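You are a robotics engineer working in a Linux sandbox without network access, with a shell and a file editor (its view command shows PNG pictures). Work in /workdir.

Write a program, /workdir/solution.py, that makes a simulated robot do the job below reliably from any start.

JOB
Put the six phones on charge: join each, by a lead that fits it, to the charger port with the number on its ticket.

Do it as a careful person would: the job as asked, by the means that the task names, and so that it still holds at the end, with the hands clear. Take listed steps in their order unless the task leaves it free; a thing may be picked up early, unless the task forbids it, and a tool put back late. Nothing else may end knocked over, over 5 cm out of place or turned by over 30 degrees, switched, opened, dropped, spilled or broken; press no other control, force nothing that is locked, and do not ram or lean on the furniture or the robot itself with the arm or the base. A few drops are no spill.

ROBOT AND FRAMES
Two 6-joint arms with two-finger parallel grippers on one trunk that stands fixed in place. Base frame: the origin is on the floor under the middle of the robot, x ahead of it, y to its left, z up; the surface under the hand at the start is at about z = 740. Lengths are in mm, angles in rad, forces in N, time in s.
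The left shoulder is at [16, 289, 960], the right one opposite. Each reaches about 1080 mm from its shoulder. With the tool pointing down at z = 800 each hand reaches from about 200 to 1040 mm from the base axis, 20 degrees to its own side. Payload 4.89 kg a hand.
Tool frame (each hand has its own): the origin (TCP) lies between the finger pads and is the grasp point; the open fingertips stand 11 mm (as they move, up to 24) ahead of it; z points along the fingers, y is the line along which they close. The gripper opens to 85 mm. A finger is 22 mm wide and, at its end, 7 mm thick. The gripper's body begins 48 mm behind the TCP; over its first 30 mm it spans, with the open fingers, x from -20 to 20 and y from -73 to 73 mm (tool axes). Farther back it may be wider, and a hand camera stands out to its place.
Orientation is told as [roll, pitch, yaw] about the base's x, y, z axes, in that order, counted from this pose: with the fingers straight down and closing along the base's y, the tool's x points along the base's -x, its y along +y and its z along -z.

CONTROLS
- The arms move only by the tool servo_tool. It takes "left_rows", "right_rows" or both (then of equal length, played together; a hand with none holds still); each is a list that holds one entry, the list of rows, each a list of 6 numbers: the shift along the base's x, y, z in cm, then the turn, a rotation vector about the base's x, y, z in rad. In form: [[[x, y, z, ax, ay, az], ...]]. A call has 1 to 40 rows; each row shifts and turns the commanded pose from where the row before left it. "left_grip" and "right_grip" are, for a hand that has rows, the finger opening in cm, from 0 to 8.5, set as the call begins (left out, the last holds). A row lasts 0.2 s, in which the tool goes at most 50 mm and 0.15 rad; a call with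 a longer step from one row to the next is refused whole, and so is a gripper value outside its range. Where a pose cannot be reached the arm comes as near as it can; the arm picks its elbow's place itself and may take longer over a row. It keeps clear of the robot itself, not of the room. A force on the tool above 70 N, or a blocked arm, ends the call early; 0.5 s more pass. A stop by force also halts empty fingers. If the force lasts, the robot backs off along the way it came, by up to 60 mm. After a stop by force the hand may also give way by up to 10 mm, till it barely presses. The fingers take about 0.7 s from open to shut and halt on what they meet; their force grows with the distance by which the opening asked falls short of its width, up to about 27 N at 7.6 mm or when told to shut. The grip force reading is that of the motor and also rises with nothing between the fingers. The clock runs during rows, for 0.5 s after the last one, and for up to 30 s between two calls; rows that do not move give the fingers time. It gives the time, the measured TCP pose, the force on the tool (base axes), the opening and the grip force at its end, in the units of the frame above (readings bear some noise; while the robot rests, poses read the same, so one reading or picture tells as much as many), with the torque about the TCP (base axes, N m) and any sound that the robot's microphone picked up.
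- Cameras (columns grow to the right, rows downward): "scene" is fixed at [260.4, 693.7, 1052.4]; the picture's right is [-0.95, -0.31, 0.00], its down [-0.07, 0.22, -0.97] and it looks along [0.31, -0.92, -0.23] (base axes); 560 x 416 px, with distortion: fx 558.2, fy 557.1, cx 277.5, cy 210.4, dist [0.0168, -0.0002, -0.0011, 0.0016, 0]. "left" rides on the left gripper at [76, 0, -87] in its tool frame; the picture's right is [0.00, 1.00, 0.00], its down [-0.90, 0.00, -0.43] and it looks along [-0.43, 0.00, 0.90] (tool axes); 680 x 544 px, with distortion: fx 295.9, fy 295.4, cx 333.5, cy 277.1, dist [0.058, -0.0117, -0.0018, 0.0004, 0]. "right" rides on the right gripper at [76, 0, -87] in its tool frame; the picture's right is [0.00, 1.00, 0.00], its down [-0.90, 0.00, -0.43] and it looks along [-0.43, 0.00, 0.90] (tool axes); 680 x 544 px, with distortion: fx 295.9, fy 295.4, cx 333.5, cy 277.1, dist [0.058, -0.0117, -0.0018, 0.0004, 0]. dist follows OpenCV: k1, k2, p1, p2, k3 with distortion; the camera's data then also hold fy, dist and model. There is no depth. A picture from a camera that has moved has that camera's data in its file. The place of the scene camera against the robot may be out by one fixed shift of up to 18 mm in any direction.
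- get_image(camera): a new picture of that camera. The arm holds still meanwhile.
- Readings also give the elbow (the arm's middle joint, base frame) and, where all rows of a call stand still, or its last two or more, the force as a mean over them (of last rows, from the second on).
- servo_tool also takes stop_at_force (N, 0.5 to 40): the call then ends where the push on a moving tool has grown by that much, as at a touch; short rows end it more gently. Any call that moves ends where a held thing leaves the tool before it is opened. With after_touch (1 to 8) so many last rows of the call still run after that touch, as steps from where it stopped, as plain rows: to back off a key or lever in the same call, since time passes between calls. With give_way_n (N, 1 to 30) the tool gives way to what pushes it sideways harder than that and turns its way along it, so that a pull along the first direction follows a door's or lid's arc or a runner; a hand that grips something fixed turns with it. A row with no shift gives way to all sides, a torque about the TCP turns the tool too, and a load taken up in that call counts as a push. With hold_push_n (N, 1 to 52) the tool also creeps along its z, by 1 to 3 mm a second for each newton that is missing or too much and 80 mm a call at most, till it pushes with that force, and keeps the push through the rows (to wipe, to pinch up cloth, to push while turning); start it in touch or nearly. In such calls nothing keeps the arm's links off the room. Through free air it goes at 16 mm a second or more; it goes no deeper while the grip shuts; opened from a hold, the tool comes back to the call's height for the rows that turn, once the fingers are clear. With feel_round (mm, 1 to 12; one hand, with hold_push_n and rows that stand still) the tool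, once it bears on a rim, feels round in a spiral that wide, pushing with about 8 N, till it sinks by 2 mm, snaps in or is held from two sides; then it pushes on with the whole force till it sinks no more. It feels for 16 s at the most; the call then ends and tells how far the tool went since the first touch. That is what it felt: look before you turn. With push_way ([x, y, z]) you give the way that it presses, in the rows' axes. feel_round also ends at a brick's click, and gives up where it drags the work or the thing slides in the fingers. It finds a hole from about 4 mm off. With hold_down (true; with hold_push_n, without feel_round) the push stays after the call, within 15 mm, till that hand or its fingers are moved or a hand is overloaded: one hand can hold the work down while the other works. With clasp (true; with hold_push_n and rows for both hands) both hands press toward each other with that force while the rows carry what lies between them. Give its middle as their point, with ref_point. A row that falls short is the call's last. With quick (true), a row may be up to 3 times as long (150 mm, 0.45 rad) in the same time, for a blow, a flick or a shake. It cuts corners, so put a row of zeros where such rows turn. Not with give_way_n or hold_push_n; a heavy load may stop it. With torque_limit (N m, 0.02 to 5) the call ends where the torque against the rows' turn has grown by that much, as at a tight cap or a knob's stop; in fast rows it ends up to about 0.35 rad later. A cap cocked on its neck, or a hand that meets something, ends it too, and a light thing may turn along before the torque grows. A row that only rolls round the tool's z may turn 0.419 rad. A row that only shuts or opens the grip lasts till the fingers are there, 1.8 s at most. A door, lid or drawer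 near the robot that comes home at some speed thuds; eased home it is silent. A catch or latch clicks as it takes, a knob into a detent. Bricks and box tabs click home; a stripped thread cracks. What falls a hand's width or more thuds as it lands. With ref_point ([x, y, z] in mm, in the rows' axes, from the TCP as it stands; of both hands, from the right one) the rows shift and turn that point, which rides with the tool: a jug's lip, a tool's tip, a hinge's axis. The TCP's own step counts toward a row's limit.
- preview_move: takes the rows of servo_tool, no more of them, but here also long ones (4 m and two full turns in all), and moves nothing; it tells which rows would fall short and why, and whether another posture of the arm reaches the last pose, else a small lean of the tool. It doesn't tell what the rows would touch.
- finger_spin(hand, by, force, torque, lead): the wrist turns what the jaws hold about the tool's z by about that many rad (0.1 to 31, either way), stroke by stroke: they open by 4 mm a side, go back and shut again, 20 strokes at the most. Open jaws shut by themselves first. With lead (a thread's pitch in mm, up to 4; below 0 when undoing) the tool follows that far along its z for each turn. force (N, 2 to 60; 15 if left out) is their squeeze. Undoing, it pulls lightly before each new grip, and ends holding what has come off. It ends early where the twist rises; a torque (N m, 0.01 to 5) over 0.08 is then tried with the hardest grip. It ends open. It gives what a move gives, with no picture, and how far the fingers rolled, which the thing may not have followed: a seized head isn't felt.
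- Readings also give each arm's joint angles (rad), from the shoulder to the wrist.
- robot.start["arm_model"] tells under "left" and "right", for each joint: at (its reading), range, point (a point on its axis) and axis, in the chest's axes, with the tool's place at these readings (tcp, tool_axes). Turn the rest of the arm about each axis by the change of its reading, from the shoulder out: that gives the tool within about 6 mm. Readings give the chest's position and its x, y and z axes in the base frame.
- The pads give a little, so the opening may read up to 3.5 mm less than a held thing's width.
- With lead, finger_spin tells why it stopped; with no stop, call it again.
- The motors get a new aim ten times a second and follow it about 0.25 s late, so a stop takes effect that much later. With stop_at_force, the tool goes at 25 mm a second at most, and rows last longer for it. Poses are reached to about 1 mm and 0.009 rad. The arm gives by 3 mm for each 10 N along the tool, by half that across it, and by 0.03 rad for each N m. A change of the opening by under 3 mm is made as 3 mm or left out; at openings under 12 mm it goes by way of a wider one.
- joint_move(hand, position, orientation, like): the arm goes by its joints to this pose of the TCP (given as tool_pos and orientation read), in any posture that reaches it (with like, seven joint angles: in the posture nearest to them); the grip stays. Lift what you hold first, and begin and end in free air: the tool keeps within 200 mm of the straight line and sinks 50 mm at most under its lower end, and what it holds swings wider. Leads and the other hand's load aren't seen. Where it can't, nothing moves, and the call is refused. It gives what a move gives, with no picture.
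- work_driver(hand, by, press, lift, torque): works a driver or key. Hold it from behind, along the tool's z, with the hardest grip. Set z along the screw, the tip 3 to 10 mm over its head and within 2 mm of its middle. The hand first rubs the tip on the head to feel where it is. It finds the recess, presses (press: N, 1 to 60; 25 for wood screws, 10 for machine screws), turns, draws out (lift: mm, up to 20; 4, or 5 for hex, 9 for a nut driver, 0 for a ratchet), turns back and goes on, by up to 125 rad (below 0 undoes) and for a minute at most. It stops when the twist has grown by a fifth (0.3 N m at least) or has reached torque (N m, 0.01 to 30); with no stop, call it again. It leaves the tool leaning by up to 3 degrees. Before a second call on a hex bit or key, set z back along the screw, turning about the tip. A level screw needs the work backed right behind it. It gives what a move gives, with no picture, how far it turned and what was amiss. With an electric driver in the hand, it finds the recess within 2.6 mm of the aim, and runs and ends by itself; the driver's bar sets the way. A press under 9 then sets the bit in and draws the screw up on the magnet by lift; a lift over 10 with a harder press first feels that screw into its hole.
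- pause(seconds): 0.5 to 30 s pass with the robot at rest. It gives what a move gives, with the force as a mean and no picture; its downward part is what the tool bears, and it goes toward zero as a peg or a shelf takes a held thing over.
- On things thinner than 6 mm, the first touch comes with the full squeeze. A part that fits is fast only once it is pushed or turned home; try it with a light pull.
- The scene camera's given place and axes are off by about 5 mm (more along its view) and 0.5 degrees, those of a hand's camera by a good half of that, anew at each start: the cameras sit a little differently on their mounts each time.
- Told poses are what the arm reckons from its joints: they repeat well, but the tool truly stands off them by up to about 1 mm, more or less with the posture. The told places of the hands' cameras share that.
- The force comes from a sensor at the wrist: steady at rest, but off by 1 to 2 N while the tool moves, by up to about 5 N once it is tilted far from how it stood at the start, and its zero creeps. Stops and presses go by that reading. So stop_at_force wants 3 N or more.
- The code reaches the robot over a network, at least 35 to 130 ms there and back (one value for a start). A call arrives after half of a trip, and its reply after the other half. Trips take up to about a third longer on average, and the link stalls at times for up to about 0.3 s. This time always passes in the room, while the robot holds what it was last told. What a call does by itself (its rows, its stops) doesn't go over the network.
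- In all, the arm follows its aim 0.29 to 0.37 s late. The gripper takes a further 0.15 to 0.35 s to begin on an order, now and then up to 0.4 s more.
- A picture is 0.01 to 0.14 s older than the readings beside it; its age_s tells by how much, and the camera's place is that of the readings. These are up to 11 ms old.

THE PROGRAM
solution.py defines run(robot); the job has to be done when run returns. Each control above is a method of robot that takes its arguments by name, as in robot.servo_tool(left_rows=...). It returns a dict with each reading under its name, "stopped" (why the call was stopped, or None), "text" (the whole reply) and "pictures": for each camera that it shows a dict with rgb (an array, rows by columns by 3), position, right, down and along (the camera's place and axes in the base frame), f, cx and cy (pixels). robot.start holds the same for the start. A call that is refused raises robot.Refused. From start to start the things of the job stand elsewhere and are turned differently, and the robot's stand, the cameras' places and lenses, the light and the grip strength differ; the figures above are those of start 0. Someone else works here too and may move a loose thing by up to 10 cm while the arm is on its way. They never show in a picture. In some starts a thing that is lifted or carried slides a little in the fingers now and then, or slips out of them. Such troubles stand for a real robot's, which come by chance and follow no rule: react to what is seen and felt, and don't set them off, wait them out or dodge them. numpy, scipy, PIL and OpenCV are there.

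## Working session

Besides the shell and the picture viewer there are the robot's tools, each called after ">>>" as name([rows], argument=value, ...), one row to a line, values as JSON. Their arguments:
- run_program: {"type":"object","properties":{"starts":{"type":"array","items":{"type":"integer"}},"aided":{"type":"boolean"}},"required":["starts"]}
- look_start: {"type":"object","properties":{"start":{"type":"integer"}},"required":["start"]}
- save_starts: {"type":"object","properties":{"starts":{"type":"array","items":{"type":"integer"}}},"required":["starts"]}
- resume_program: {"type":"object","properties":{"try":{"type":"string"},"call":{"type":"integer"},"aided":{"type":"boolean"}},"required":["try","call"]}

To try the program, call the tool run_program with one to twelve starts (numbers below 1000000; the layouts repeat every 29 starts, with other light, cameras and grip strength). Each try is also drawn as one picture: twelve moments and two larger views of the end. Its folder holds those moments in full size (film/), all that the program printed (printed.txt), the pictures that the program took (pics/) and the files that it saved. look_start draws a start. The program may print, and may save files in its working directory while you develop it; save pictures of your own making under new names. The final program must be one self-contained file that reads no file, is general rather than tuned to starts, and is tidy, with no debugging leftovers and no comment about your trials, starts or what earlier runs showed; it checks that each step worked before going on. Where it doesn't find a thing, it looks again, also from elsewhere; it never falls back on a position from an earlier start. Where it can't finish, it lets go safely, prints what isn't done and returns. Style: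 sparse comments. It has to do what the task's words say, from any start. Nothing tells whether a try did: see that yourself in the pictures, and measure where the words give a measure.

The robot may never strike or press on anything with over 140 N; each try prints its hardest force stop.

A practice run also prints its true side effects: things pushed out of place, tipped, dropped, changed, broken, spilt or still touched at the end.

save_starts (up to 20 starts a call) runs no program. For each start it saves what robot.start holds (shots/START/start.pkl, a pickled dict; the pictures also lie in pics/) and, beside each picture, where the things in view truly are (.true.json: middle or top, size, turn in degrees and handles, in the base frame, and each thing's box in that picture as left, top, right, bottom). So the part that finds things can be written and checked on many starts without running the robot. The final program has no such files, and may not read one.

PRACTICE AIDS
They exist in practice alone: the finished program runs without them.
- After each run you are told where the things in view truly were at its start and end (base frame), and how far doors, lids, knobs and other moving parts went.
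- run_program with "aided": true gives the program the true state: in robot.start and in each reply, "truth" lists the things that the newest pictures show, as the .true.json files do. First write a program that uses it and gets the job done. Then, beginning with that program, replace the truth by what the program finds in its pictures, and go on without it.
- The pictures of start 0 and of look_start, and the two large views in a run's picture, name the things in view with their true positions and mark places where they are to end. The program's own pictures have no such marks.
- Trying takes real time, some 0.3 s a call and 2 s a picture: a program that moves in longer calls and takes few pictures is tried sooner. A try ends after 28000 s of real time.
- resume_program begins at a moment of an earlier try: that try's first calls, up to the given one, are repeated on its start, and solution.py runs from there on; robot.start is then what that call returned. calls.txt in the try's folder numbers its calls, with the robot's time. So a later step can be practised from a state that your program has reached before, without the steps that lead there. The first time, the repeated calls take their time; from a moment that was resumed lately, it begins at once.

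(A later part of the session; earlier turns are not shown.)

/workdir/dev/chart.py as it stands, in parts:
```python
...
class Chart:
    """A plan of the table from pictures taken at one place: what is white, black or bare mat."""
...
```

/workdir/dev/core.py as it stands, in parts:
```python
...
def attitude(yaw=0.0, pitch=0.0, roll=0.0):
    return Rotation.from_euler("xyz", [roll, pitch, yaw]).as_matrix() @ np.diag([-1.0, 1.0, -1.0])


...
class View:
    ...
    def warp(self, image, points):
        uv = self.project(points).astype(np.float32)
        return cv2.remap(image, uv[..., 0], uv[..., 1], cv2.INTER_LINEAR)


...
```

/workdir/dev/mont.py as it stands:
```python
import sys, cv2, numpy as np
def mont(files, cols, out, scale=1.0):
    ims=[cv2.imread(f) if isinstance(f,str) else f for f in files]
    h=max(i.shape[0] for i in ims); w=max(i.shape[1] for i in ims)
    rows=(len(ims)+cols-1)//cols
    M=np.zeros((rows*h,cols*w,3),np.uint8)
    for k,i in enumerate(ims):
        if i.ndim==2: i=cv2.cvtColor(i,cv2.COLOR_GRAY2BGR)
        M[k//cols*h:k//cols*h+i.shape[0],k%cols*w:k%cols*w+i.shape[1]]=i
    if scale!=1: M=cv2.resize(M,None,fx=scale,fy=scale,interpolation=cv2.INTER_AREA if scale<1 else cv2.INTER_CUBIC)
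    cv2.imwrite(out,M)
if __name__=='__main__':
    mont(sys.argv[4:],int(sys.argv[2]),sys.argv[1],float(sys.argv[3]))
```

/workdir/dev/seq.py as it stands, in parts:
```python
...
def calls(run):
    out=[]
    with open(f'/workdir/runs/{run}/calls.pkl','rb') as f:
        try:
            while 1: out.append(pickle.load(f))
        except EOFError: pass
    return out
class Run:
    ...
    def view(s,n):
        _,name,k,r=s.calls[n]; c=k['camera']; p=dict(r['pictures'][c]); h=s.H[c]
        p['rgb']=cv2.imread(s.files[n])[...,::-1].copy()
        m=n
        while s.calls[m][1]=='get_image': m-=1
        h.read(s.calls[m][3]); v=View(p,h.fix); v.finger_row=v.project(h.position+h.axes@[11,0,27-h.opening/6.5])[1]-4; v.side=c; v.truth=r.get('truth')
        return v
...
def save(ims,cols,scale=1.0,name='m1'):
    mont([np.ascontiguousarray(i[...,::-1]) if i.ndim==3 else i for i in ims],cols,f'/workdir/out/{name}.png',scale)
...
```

View /workdir/out/m2.png

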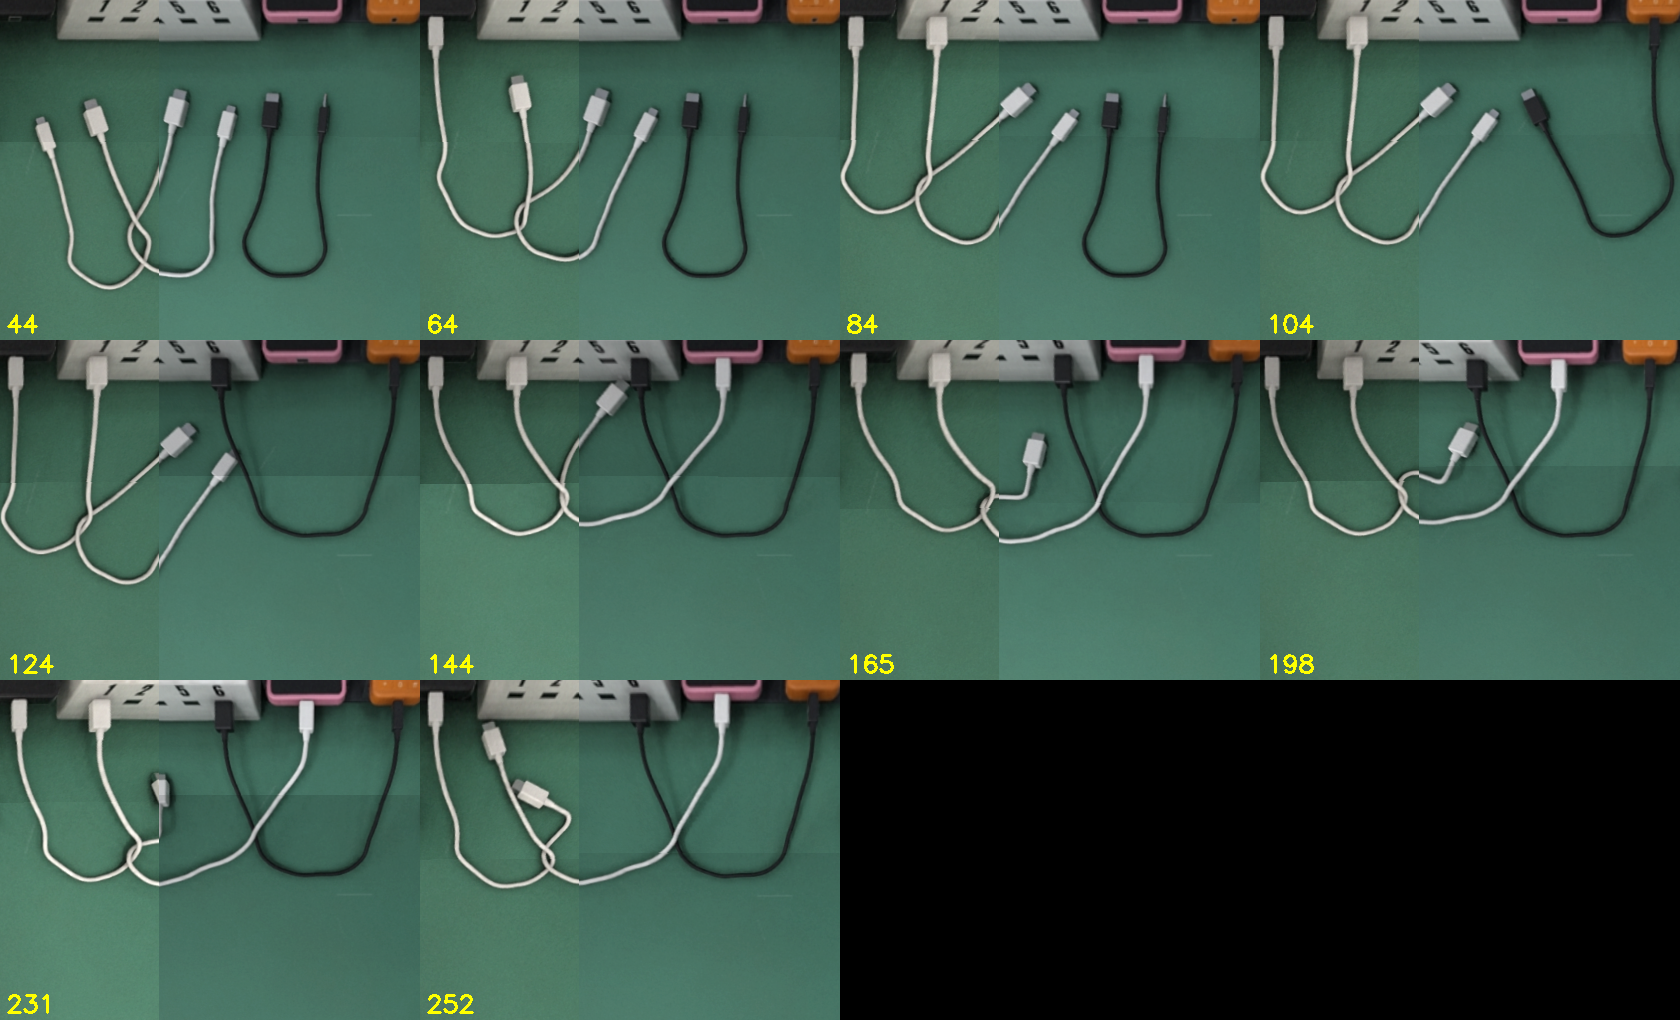

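View /workdir/out/m1.png

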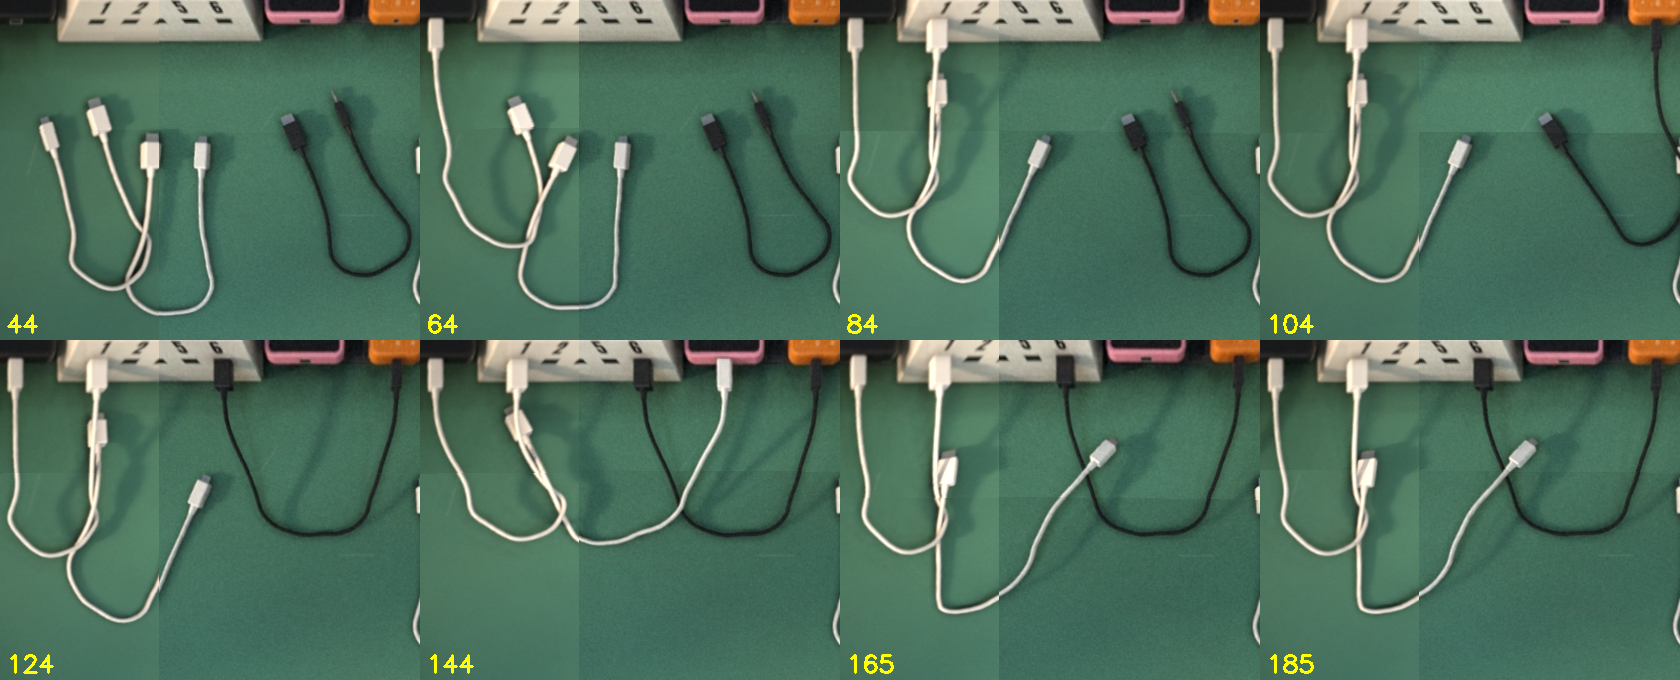

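```bash
cd /workdir/dev; cat > tr.py <<'E'
from seq import *
np.set_printoptions(suppress=True,precision=1)
C={c[0]:c for c in calls(sys.argv[1])}; x,y=map(float,sys.argv[2:4])
for n in range(int(sys.argv[4]),int(sys.argv[5])+1):
    _,name,k,r=C[n]; T=[t for t in r.get('truth',[]) if 'plug' in t['name']]
    s=''
    if name=='servo_tool':
        c='left' if 'left_rows' in k else 'right'; s=f"{c[0]} {r[c+'_tool_pos']} F{r[c+'_force']} w{r[c+'_gripper_width']} {(r['stopped'] or '')[:40]}"
    if T:
        t=min(T,key=lambda t:np.hypot(t['centre'][0]-x,t['centre'][1]-y)); x,y=t['centre'][:2]; s+=f" | {t['name']} {t['centre']} yaw {t.get('yaw')} tilt {t.get('tilt')} {t.get('foot_top_z')} {t['size']}"
    print(n,name,s)
E
python tr.py 016_start8 704 -107 165 200; python tr.py 016_start3 708 -354 206 222;  python tr.py 016_start3 708 -354 238 256
```

```text
165 get_image  | wide plug [703.0, -107.0, 747.0] yaw -99.0 tilt 81 [739.0, 755.0] [16.0, 9.0, 44.0]
166 servo_tool l [478.2, 379.9, 1120.4] F[-0.3, 0.3, -0.3] w85.1  | wide plug [703.0, -107.0, 747.0] yaw -99.0 tilt 81 [739.0, 755.0] [16.0, 9.0, 44.0]
167 get_image  | wide plug [703.0, -107.0, 747.0] yaw -99.0 tilt 81 [739.0, 755.0] [16.0, 9.0, 44.0]
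168 servo_tool r [673.9, -102.3, 827.4] F[0.6, 0.2, 0.0] w24.1  | wide plug [703.0, -107.0, 747.0] yaw -99.0 tilt 81 [739.0, 755.0] [16.0, 9.0, 44.0]
169 servo_tool r [693.0, -104.4, 774.8] F[0.4, -0.2, 0.9] w24.1  | wide plug [703.0, -107.0, 747.0] yaw -99.0 tilt 81 [739.0, 755.0] [16.0, 9.0, 44.0]
170 servo_tool r [696.2, -105.6, 766.6] F[0.0, 0.1, 0.4] w24.1 stopped in row 11 (right hand): the forc | wide plug [703.0, -107.0, 747.0] yaw -99.0 tilt 81 [739.0, 755.0] [16.0, 9.0, 44.0]
171 servo_tool r [696.1, -105.2, 767.6] F[-0.6, 0.3, 0.1] w24.1  | wide plug [703.0, -107.0, 747.0] yaw -99.0 tilt 81 [739.0, 755.0] [16.0, 9.0, 44.0]
172 servo_tool r [696.0, -105.1, 767.8] F[-0.4, 0.2, -0.4] w15.8  | wide plug [703.0, -107.0, 747.0] yaw -99.0 tilt 81 [739.0, 755.0] [16.0, 9.0, 44.0]
173 servo_tool r [675.9, -103.2, 823.7] F[0.4, 0.2, -1.2] w15.8  | wide plug [683.0, -105.0, 803.0] yaw -99.0 tilt 81 [795.0, 811.0] [16.0, 9.0, 44.0]
174 servo_tool r [728.2, -53.9, 824.8] F[-0.5, 0.0, 0.1] w15.8  | wide plug [735.0, -55.0, 804.0] yaw -90.0 tilt 81 [796.0, 812.0] [16.0, 9.0, 44.0]
175 servo_tool r [741.9, -53.6, 795.9] F[-0.3, -0.1, 0.3] w15.8  | wide plug [749.0, -55.0, 775.0] yaw -90.0 tilt 81 [767.0, 783.0] [16.0, 9.0, 44.0]
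176 servo_tool r [752.5, -53.7, 796.5] F[0.4, 0.5, 1.2] w15.8 stopped in row 16 (right hand): the forc | wide plug [759.0, -55.0, 775.0] yaw -90.0 tilt 81 [767.0, 783.0] [16.0, 9.0, 44.0]
177 servo_tool r [746.2, -54.0, 795.2] F[0.2, 0.4, 0.1] w15.8  | wide plug [753.0, -55.0, 774.0] yaw -90.0 tilt 81 [766.0, 782.0] [16.0, 9.0, 44.0]
178 servo_tool r [752.3, -54.1, 799.2] F[-4.1, 9.6, -9.8] w15.8  | wide plug [758.0, -56.0, 778.0] yaw -89.0 tilt 76 [768.0, 787.0] [16.0, 9.0, 44.0]
179 servo_tool r [731.2, -57.7, 831.1] F[0.5, 0.2, -0.7] w15.8  | wide plug [738.0, -59.0, 810.0] yaw -90.0 tilt 78 [801.0, 818.0] [16.0, 9.0, 44.0]
180 servo_tool r [688.9, -109.6, 788.7] F[0.2, -0.1, -0.3] w15.8  | wide plug [696.0, -111.0, 767.0] yaw -90.0 tilt 78 [758.0, 776.0] [16.0, 9.0, 44.0]
181 servo_tool r [675.4, -109.7, 781.8] F[0.1, 0.0, -0.5] w15.8  | wide plug [682.0, -111.0, 760.0] yaw -90.0 tilt 78 [751.0, 769.0] [16.0, 9.0, 44.0]
182 servo_tool r [680.4, -109.2, 769.9] F[-0.5, -0.2, -0.4] w15.8  | wide plug [687.0, -110.0, 748.0] yaw -90.0 tilt 78 [740.0, 757.0] [16.0, 9.0, 44.0]
183 servo_tool r [683.0, -112.7, 777.3] F[0.4, 0.3, -0.3] w15.8  | wide plug [690.0, -114.0, 756.0] yaw -90.0 tilt 78 [747.0, 765.0] [16.0, 9.0, 44.0]
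184 servo_tool r [683.1, -112.7, 777.4] F[0.6, 0.2, -0.5] w23.1  | wide plug [714.0, -117.0, 748.0] yaw -109.0 tilt 75 [738.0, 758.0] [16.0, 9.0, 44.0]
185 servo_tool r [659.1, -112.8, 842.6] F[0.3, 0.2, 0.0] w23.1  | wide plug [714.0, -117.0, 748.0] yaw -109.0 tilt 75 [738.0, 758.0] [16.0, 9.0, 44.0]
186 servo_tool l [478.3, 379.8, 1120.6] F[-0.2, 0.3, 0.0] w85.1  | wide plug [714.0, -117.0, 748.0] yaw -109.0 tilt 75 [738.0, 758.0] [16.0, 9.0, 44.0]
187 get_image  | wide plug [714.0, -117.0, 748.0] yaw -109.0 tilt 75 [738.0, 758.0] [16.0, 9.0, 44.0]
188 servo_tool l [478.4, 379.8, 1120.6] F[-0.3, 0.4, 0.1] w85.1  | wide plug [714.0, -117.0, 748.0] yaw -109.0 tilt 75 [738.0, 758.0] [16.0, 9.0, 44.0]
189 get_image  | wide plug [714.0, -117.0, 748.0] yaw -109.0 tilt 75 [738.0, 758.0] [16.0, 9.0, 44.0]
190 servo_tool l [478.4, 379.8, 1120.5] F[0.0, 0.2, -0.2] w85.1  | wide plug [714.0, -117.0, 748.0] yaw -109.0 tilt 75 [738.0, 758.0] [16.0, 9.0, 44.0]
191 get_image  | wide plug [714.0, -117.0, 748.0] yaw -109.0 tilt 75 [738.0, 758.0] [16.0, 9.0, 44.0]
192 servo_tool r [726.1, -101.1, 898.6] F[-0.1, 0.5, -0.3] w85.1  | wide plug [714.0, -117.0, 748.0] yaw -109.0 tilt 75 [738.0, 758.0] [16.0, 9.0, 44.0]
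193 servo_tool l [707.1, 74.5, 957.4] F[-0.8, -0.2, -0.4] w85.1  | wide plug [714.0, -117.0, 748.0] yaw -109.0 tilt 75 [738.0, 758.0] [16.0, 9.0, 44.0]
194 get_image  | wide plug [714.0, -117.0, 748.0] yaw -109.0 tilt 75 [738.0, 758.0] [16.0, 9.0, 44.0]
195 get_image  | wide plug [714.0, -117.0, 748.0] yaw -109.0 tilt 75 [738.0, 758.0] [16.0, 9.0, 44.0]
196 servo_tool l [654.4, 74.9, 913.8] F[0.3, 0.5, 0.1] w85.1  | wide plug [714.0, -117.0, 748.0] yaw -109.0 tilt 75 [738.0, 758.0] [16.0, 9.0, 44.0]
197 get_image  | wide plug [714.0, -117.0, 748.0] yaw -109.0 tilt 75 [738.0, 758.0] [16.0, 9.0, 44.0]
198 get_image  | wide plug [714.0, -117.0, 748.0] yaw -109.0 tilt 75 [738.0, 758.0] [16.0, 9.0, 44.0]
199 servo_tool l [478.4, 379.8, 1120.3] F[0.1, 0.1, -0.1] w85.1  | wide plug [714.0, -117.0, 748.0] yaw -109.0 tilt 75 [738.0, 758.0] [16.0, 9.0, 44.0]
200 get_image  | wide plug [714.0, -117.0, 748.0] yaw -109.0 tilt 75 [738.0, 758.0] [16.0, 9.0, 44.0]
206 get_image  | round pin plug [710.0, -354.0, 745.0] yaw -88.0 tilt 85 [739.0, 752.0] [9.0, 9.0, 49.0]
207 servo_tool l [481.0, 379.6, 1116.4] F[0.4, 0.5, -0.2] w85.3  | round pin plug [710.0, -354.0, 745.0] yaw -88.0 tilt 85 [739.0, 752.0] [9.0, 9.0, 49.0]
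208 get_image  | round pin plug [710.0, -354.0, 745.0] yaw -88.0 tilt 85 [739.0, 752.0] [9.0, 9.0, 49.0]
209 servo_tool r [677.8, -356.5, 826.8] F[0.2, -0.6, 0.0] w17.1  | round pin plug [710.0, -354.0, 745.0] yaw -88.0 tilt 85 [739.0, 752.0] [9.0, 9.0, 49.0]
210 servo_tool r [697.4, -355.0, 774.0] F[-0.1, -0.4, 0.4] w17.1  | round pin plug [710.0, -354.0, 745.0] yaw -88.0 tilt 85 [739.0, 752.0] [9.0, 9.0, 49.0]
211 servo_tool r [699.9, -355.1, 766.4] F[0.3, -0.2, 0.5] w17.1 stopped in row 10 (right hand): the forc | round pin plug [710.0, -354.0, 745.0] yaw -88.0 tilt 85 [739.0, 752.0] [9.0, 9.0, 49.0]
212 servo_tool r [699.6, -354.3, 767.5] F[0.1, -0.9, 0.0] w17.1  | round pin plug [710.0, -354.0, 745.0] yaw -88.0 tilt 85 [739.0, 752.0] [9.0, 9.0, 49.0]
213 servo_tool r [699.6, -354.4, 767.5] F[0.1, -0.5, -0.3] w8.7  | round pin plug [710.0, -354.0, 745.0] yaw -88.0 tilt 85 [739.0, 752.0] [9.0, 9.0, 49.0]
214 servo_tool r [680.2, -354.6, 823.2] F[0.3, -0.7, -0.5] w8.7  | round pin plug [691.0, -354.0, 801.0] yaw -88.0 tilt 85 [795.0, 808.0] [9.0, 9.0, 49.0]
215 servo_tool r [773.4, -350.1, 824.8] F[0.0, -0.5, -0.1] w8.7  | round pin plug [783.0, -350.0, 803.0] yaw -90.0 tilt 85 [796.0, 809.0] [9.0, 9.0, 49.0]
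216 servo_tool r [786.7, -349.9, 794.9] F[0.0, -0.8, 0.5] w8.7  | round pin plug [797.0, -350.0, 773.0] yaw -90.0 tilt 85 [766.0, 779.0] [9.0, 9.0, 49.0]
217 servo_tool r [801.2, -350.3, 795.8] F[-2.3, -2.0, 1.5] w8.7 stopped in row 18 (right hand): the forc | round pin plug [811.0, -350.0, 774.0] yaw -90.0 tilt 85 [767.0, 780.0] [9.0, 9.0, 49.0]
218 servo_tool r [792.7, -349.5, 794.2] F[3.1, -0.8, 3.4] w8.7  | round pin plug [803.0, -350.0, 772.0] yaw -90.0 tilt 86 [766.0, 778.0] [9.0, 9.0, 49.0]
219 servo_tool r [806.6, -348.8, 796.1] F[-1.1, -0.2, 0.2] w8.7 stopped in row 5 (right hand): it sank a | round pin plug [812.0, -350.0, 774.0] yaw -90.0 tilt 85 [767.0, 781.0] [9.0, 9.0, 49.0]
220 servo_tool r [772.6, -350.2, 825.1] F[0.0, -0.8, -1.1] w8.7  | round pin plug [782.0, -350.0, 804.0] yaw -90.0 tilt 94 [798.0, 810.0] [9.0, 9.0, 49.0]
221 servo_tool r [709.6, -354.3, 782.5] F[0.8, -0.7, -0.4] w8.7  | round pin plug [719.0, -354.0, 762.0] yaw -90.0 tilt 94 [755.0, 768.0] [9.0, 9.0, 49.0]
222 servo_tool r [696.5, -353.8, 775.8] F[0.4, -0.2, -0.4] w8.7  | round pin plug [706.0, -354.0, 755.0] yaw -90.0 tilt 94 [749.0, 761.0] [9.0, 9.0, 49.0]
238 get_image  | round pin plug [709.0, -353.0, 750.0] yaw -90.0 tilt 92 [745.0, 756.0] [9.0, 9.0, 49.0]
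239 get_image  | round pin plug [709.0, -353.0, 750.0] yaw -90.0 tilt 92 [745.0, 756.0] [9.0, 9.0, 49.0]
240 servo_tool l [480.9, 380.1, 1115.1] F[0.5, 0.5, -0.2] w85.3  | round pin plug [709.0, -353.0, 750.0] yaw -90.0 tilt 92 [745.0, 756.0] [9.0, 9.0, 49.0]
241 get_image  | round pin plug [709.0, -353.0, 750.0] yaw -90.0 tilt 92 [745.0, 756.0] [9.0, 9.0, 49.0]
242 servo_tool r [678.7, -354.6, 827.0] F[0.4, -0.9, 0.3] w16.8  | round pin plug [709.0, -353.0, 750.0] yaw -90.0 tilt 92 [745.0, 756.0] [9.0, 9.0, 49.0]
243 servo_tool r [697.6, -353.9, 773.9] F[0.3, -0.9, 0.5] w16.8  | round pin plug [709.0, -353.0, 750.0] yaw -90.0 tilt 92 [745.0, 756.0] [9.0, 9.0, 49.0]
244 servo_tool r [700.8, -353.7, 766.5] F[0.2, -0.9, 0.5] w16.8 stopped in row 9 (right hand): the force | round pin plug [709.0, -353.0, 750.0] yaw -90.0 tilt 92 [745.0, 756.0] [9.0, 9.0, 49.0]
245 servo_tool r [701.8, -353.5, 767.4] F[0.0, -0.6, -0.4] w16.8  | round pin plug [709.0, -353.0, 750.0] yaw -90.0 tilt 92 [745.0, 756.0] [9.0, 9.0, 49.0]
246 servo_tool r [701.8, -353.5, 767.4] F[0.1, -0.7, -0.2] w9.3  | round pin plug [709.0, -353.0, 750.0] yaw -89.0 tilt 92 [745.0, 756.0] [9.0, 9.0, 49.0]
247 servo_tool r [681.8, -354.1, 823.2] F[0.2, -1.0, -1.5] w9.3  | round pin plug [689.0, -354.0, 806.0] yaw -89.0 tilt 92 [800.0, 811.0] [9.0, 9.0, 49.0]
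248 servo_tool r [758.1, -357.1, 823.9] F[-0.3, -1.0, -0.9] w9.3  | round pin plug [765.0, -357.0, 807.0] yaw -90.0 tilt 92 [801.0, 812.0] [9.0, 9.0, 49.0]
249 servo_tool r [772.4, -357.5, 788.2] F[-1.7, -1.4, 3.1] w9.3  | round pin plug [780.0, -357.0, 771.0] yaw -90.0 tilt 93 [765.0, 777.0] [9.0, 9.0, 49.0]
250 servo_tool r [812.4, -357.0, 790.3] F[-9.1, 1.1, 8.6] w8.7  | round pin plug [819.0, -357.0, 773.0] yaw -90.0 tilt 102 [764.0, 783.0] [9.0, 9.0, 49.0]
251 servo_tool r [776.0, -358.5, 787.7] F[1.1, -0.6, -0.4] w8.7  | round pin plug [782.0, -358.0, 771.0] yaw -90.0 tilt 102 [761.0, 780.0] [9.0, 9.0, 49.0]
252 servo_tool r [812.1, -359.5, 792.5] F[-1.7, -0.3, 0.2] w8.7 stopped in row 5 (right hand): it sank a | round pin plug [817.0, -360.0, 775.0] yaw -89.0 tilt 98 [767.0, 784.0] [9.0, 9.0, 49.0]
253 servo_tool r [810.7, -359.1, 792.2] F[-2.4, -0.1, -1.7] w8.7  | round pin plug [817.0, -359.0, 775.0] yaw -90.0 tilt 102 [766.0, 785.0] [9.0, 9.0, 49.0]
254 servo_tool r [810.1, -360.2, 791.7] F[-3.6, -1.3, -0.7] w15.9  | round pin plug [816.0, -357.0, 775.0] yaw -89.0 tilt 100 [766.0, 784.0] [9.0, 9.0, 49.0]
255 servo_tool r [786.4, -359.5, 857.6] F[0.6, -1.3, 0.0] w15.9  | round pin plug [816.0, -357.0, 779.0] yaw -90.0 tilt 90 [775.0, 784.0] [9.0, 9.0, 49.0]
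256 servo_tool l [758.9, 62.0, 953.5] F[-0.3, 0.8, 0.8] w85.3  | round pin plug [816.0, -357.0, 779.0] yaw -90.0 tilt 90 [775.0, 784.0] [9.0, 9.0, 49.0]
```

```bash
cd /workdir/dev; cat > v1.py <<'E'
from seq import *
ims=[]
def add(run,n,x,y):
    R=Run(run); v=R.view(n); c=Chart([v],x-50,x+50,y-50,y+50,.5)
    im=v.warp(v.rgb,c.grid); im=(255*(im/255.)**.6).astype(np.uint8)
    ims.append(np.vstack([im[::-1,::-1],(np.dstack([c.white,c.white+.4*c.black,c.cover]).clip(0,1)*255).astype(np.uint8)[::-1,::-1]]))
add('016_start3',398,781,-42); add('016_start3',373,790,9); add('016_start3',395,781,-42); add('016_start3',263,686,-250); add('016_start3',290,692,-250);add('016_start3',86,702,-47); add('016_start13',227,724,190);add('016_start13',187,749,76)
save(ims,8,1.05)
E
python v1.py
```

```text
/workdir/dev/chart.py:51: RuntimeWarning: invalid value encountered in divide
  mat_light, mat_green = small[0] / small[2], small[1] / small[2]
```

View /workdir/out/m1.png

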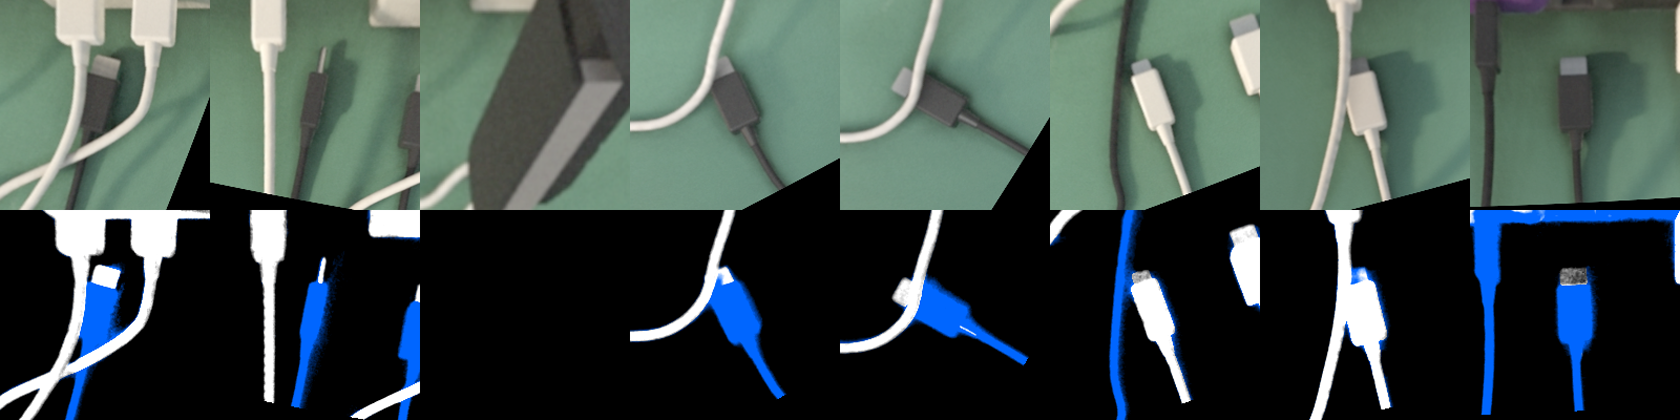

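```bash
cd /workdir/dev; cat > slide.py <<'E'
from seq import *
np.set_printoptions(suppress=True,precision=1)
tot=0
for run in sys.argv[1:]:
    ref=None
    for n,name,k,r in calls(run):
        if name!='servo_tool': continue
        c='left' if 'left_rows' in k else 'right'
        if k.get(c+'_grip',0)>0 or k.get('stop_at_force',0)>10 or 'feel_round' in k: ref=None; continue
        if k.get(c+'_grip')==0: ref=0
        if ref is None: continue
        p=np.array(r[c+'_tool_pos']); A=attitude(*r[c+'_orientation'][::-1]); T=[t for t in r.get('truth',[]) if 'plug' in t['name'] and 'yaw' in t and np.linalg.norm(t['centre']-(p+24*A[:,2]))<14]
        if r['stopped'] and 'force' not in r['stopped']: print(run,n,r['stopped'])
        if not T: continue
        t=T[0]; q=np.r_[(t['centre']-p)@A,t['tilt']+np.degrees(np.arcsin(A[2,0]))]
        if type(ref) is int: ref=q; tot+=1
        elif abs(q-ref)[:3].max()>1.6 or abs(q-ref)[3]>2.5: print(run,n,t['name'],q-ref); ref=q
print(tot)
E
python slide.py 016_start8 016_start13 016_start3; grep -h "^[0-9]* take" ../runs/016*/notes.txt | awk '{for(i=1;i<=NF;i++) if($i=="table") printf "%s ", $(i+1)}'
```

```text
29
740.57 740.37 740.47 740.37 740.27 740.7 740.37 740.17 740.27 740.5 740.17 740.27 740.17 740.17 740.17 740.5 740.37 739.97 740.37 740.17 740.5 740.27 740.37 740.0 741.37 740.27 740.3 740.17 740.0 740.67 740.47 740.87 740.57 740.57 740.9 740.47 740.0 740.0 740.7 740.47 740.27 740.47 
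```

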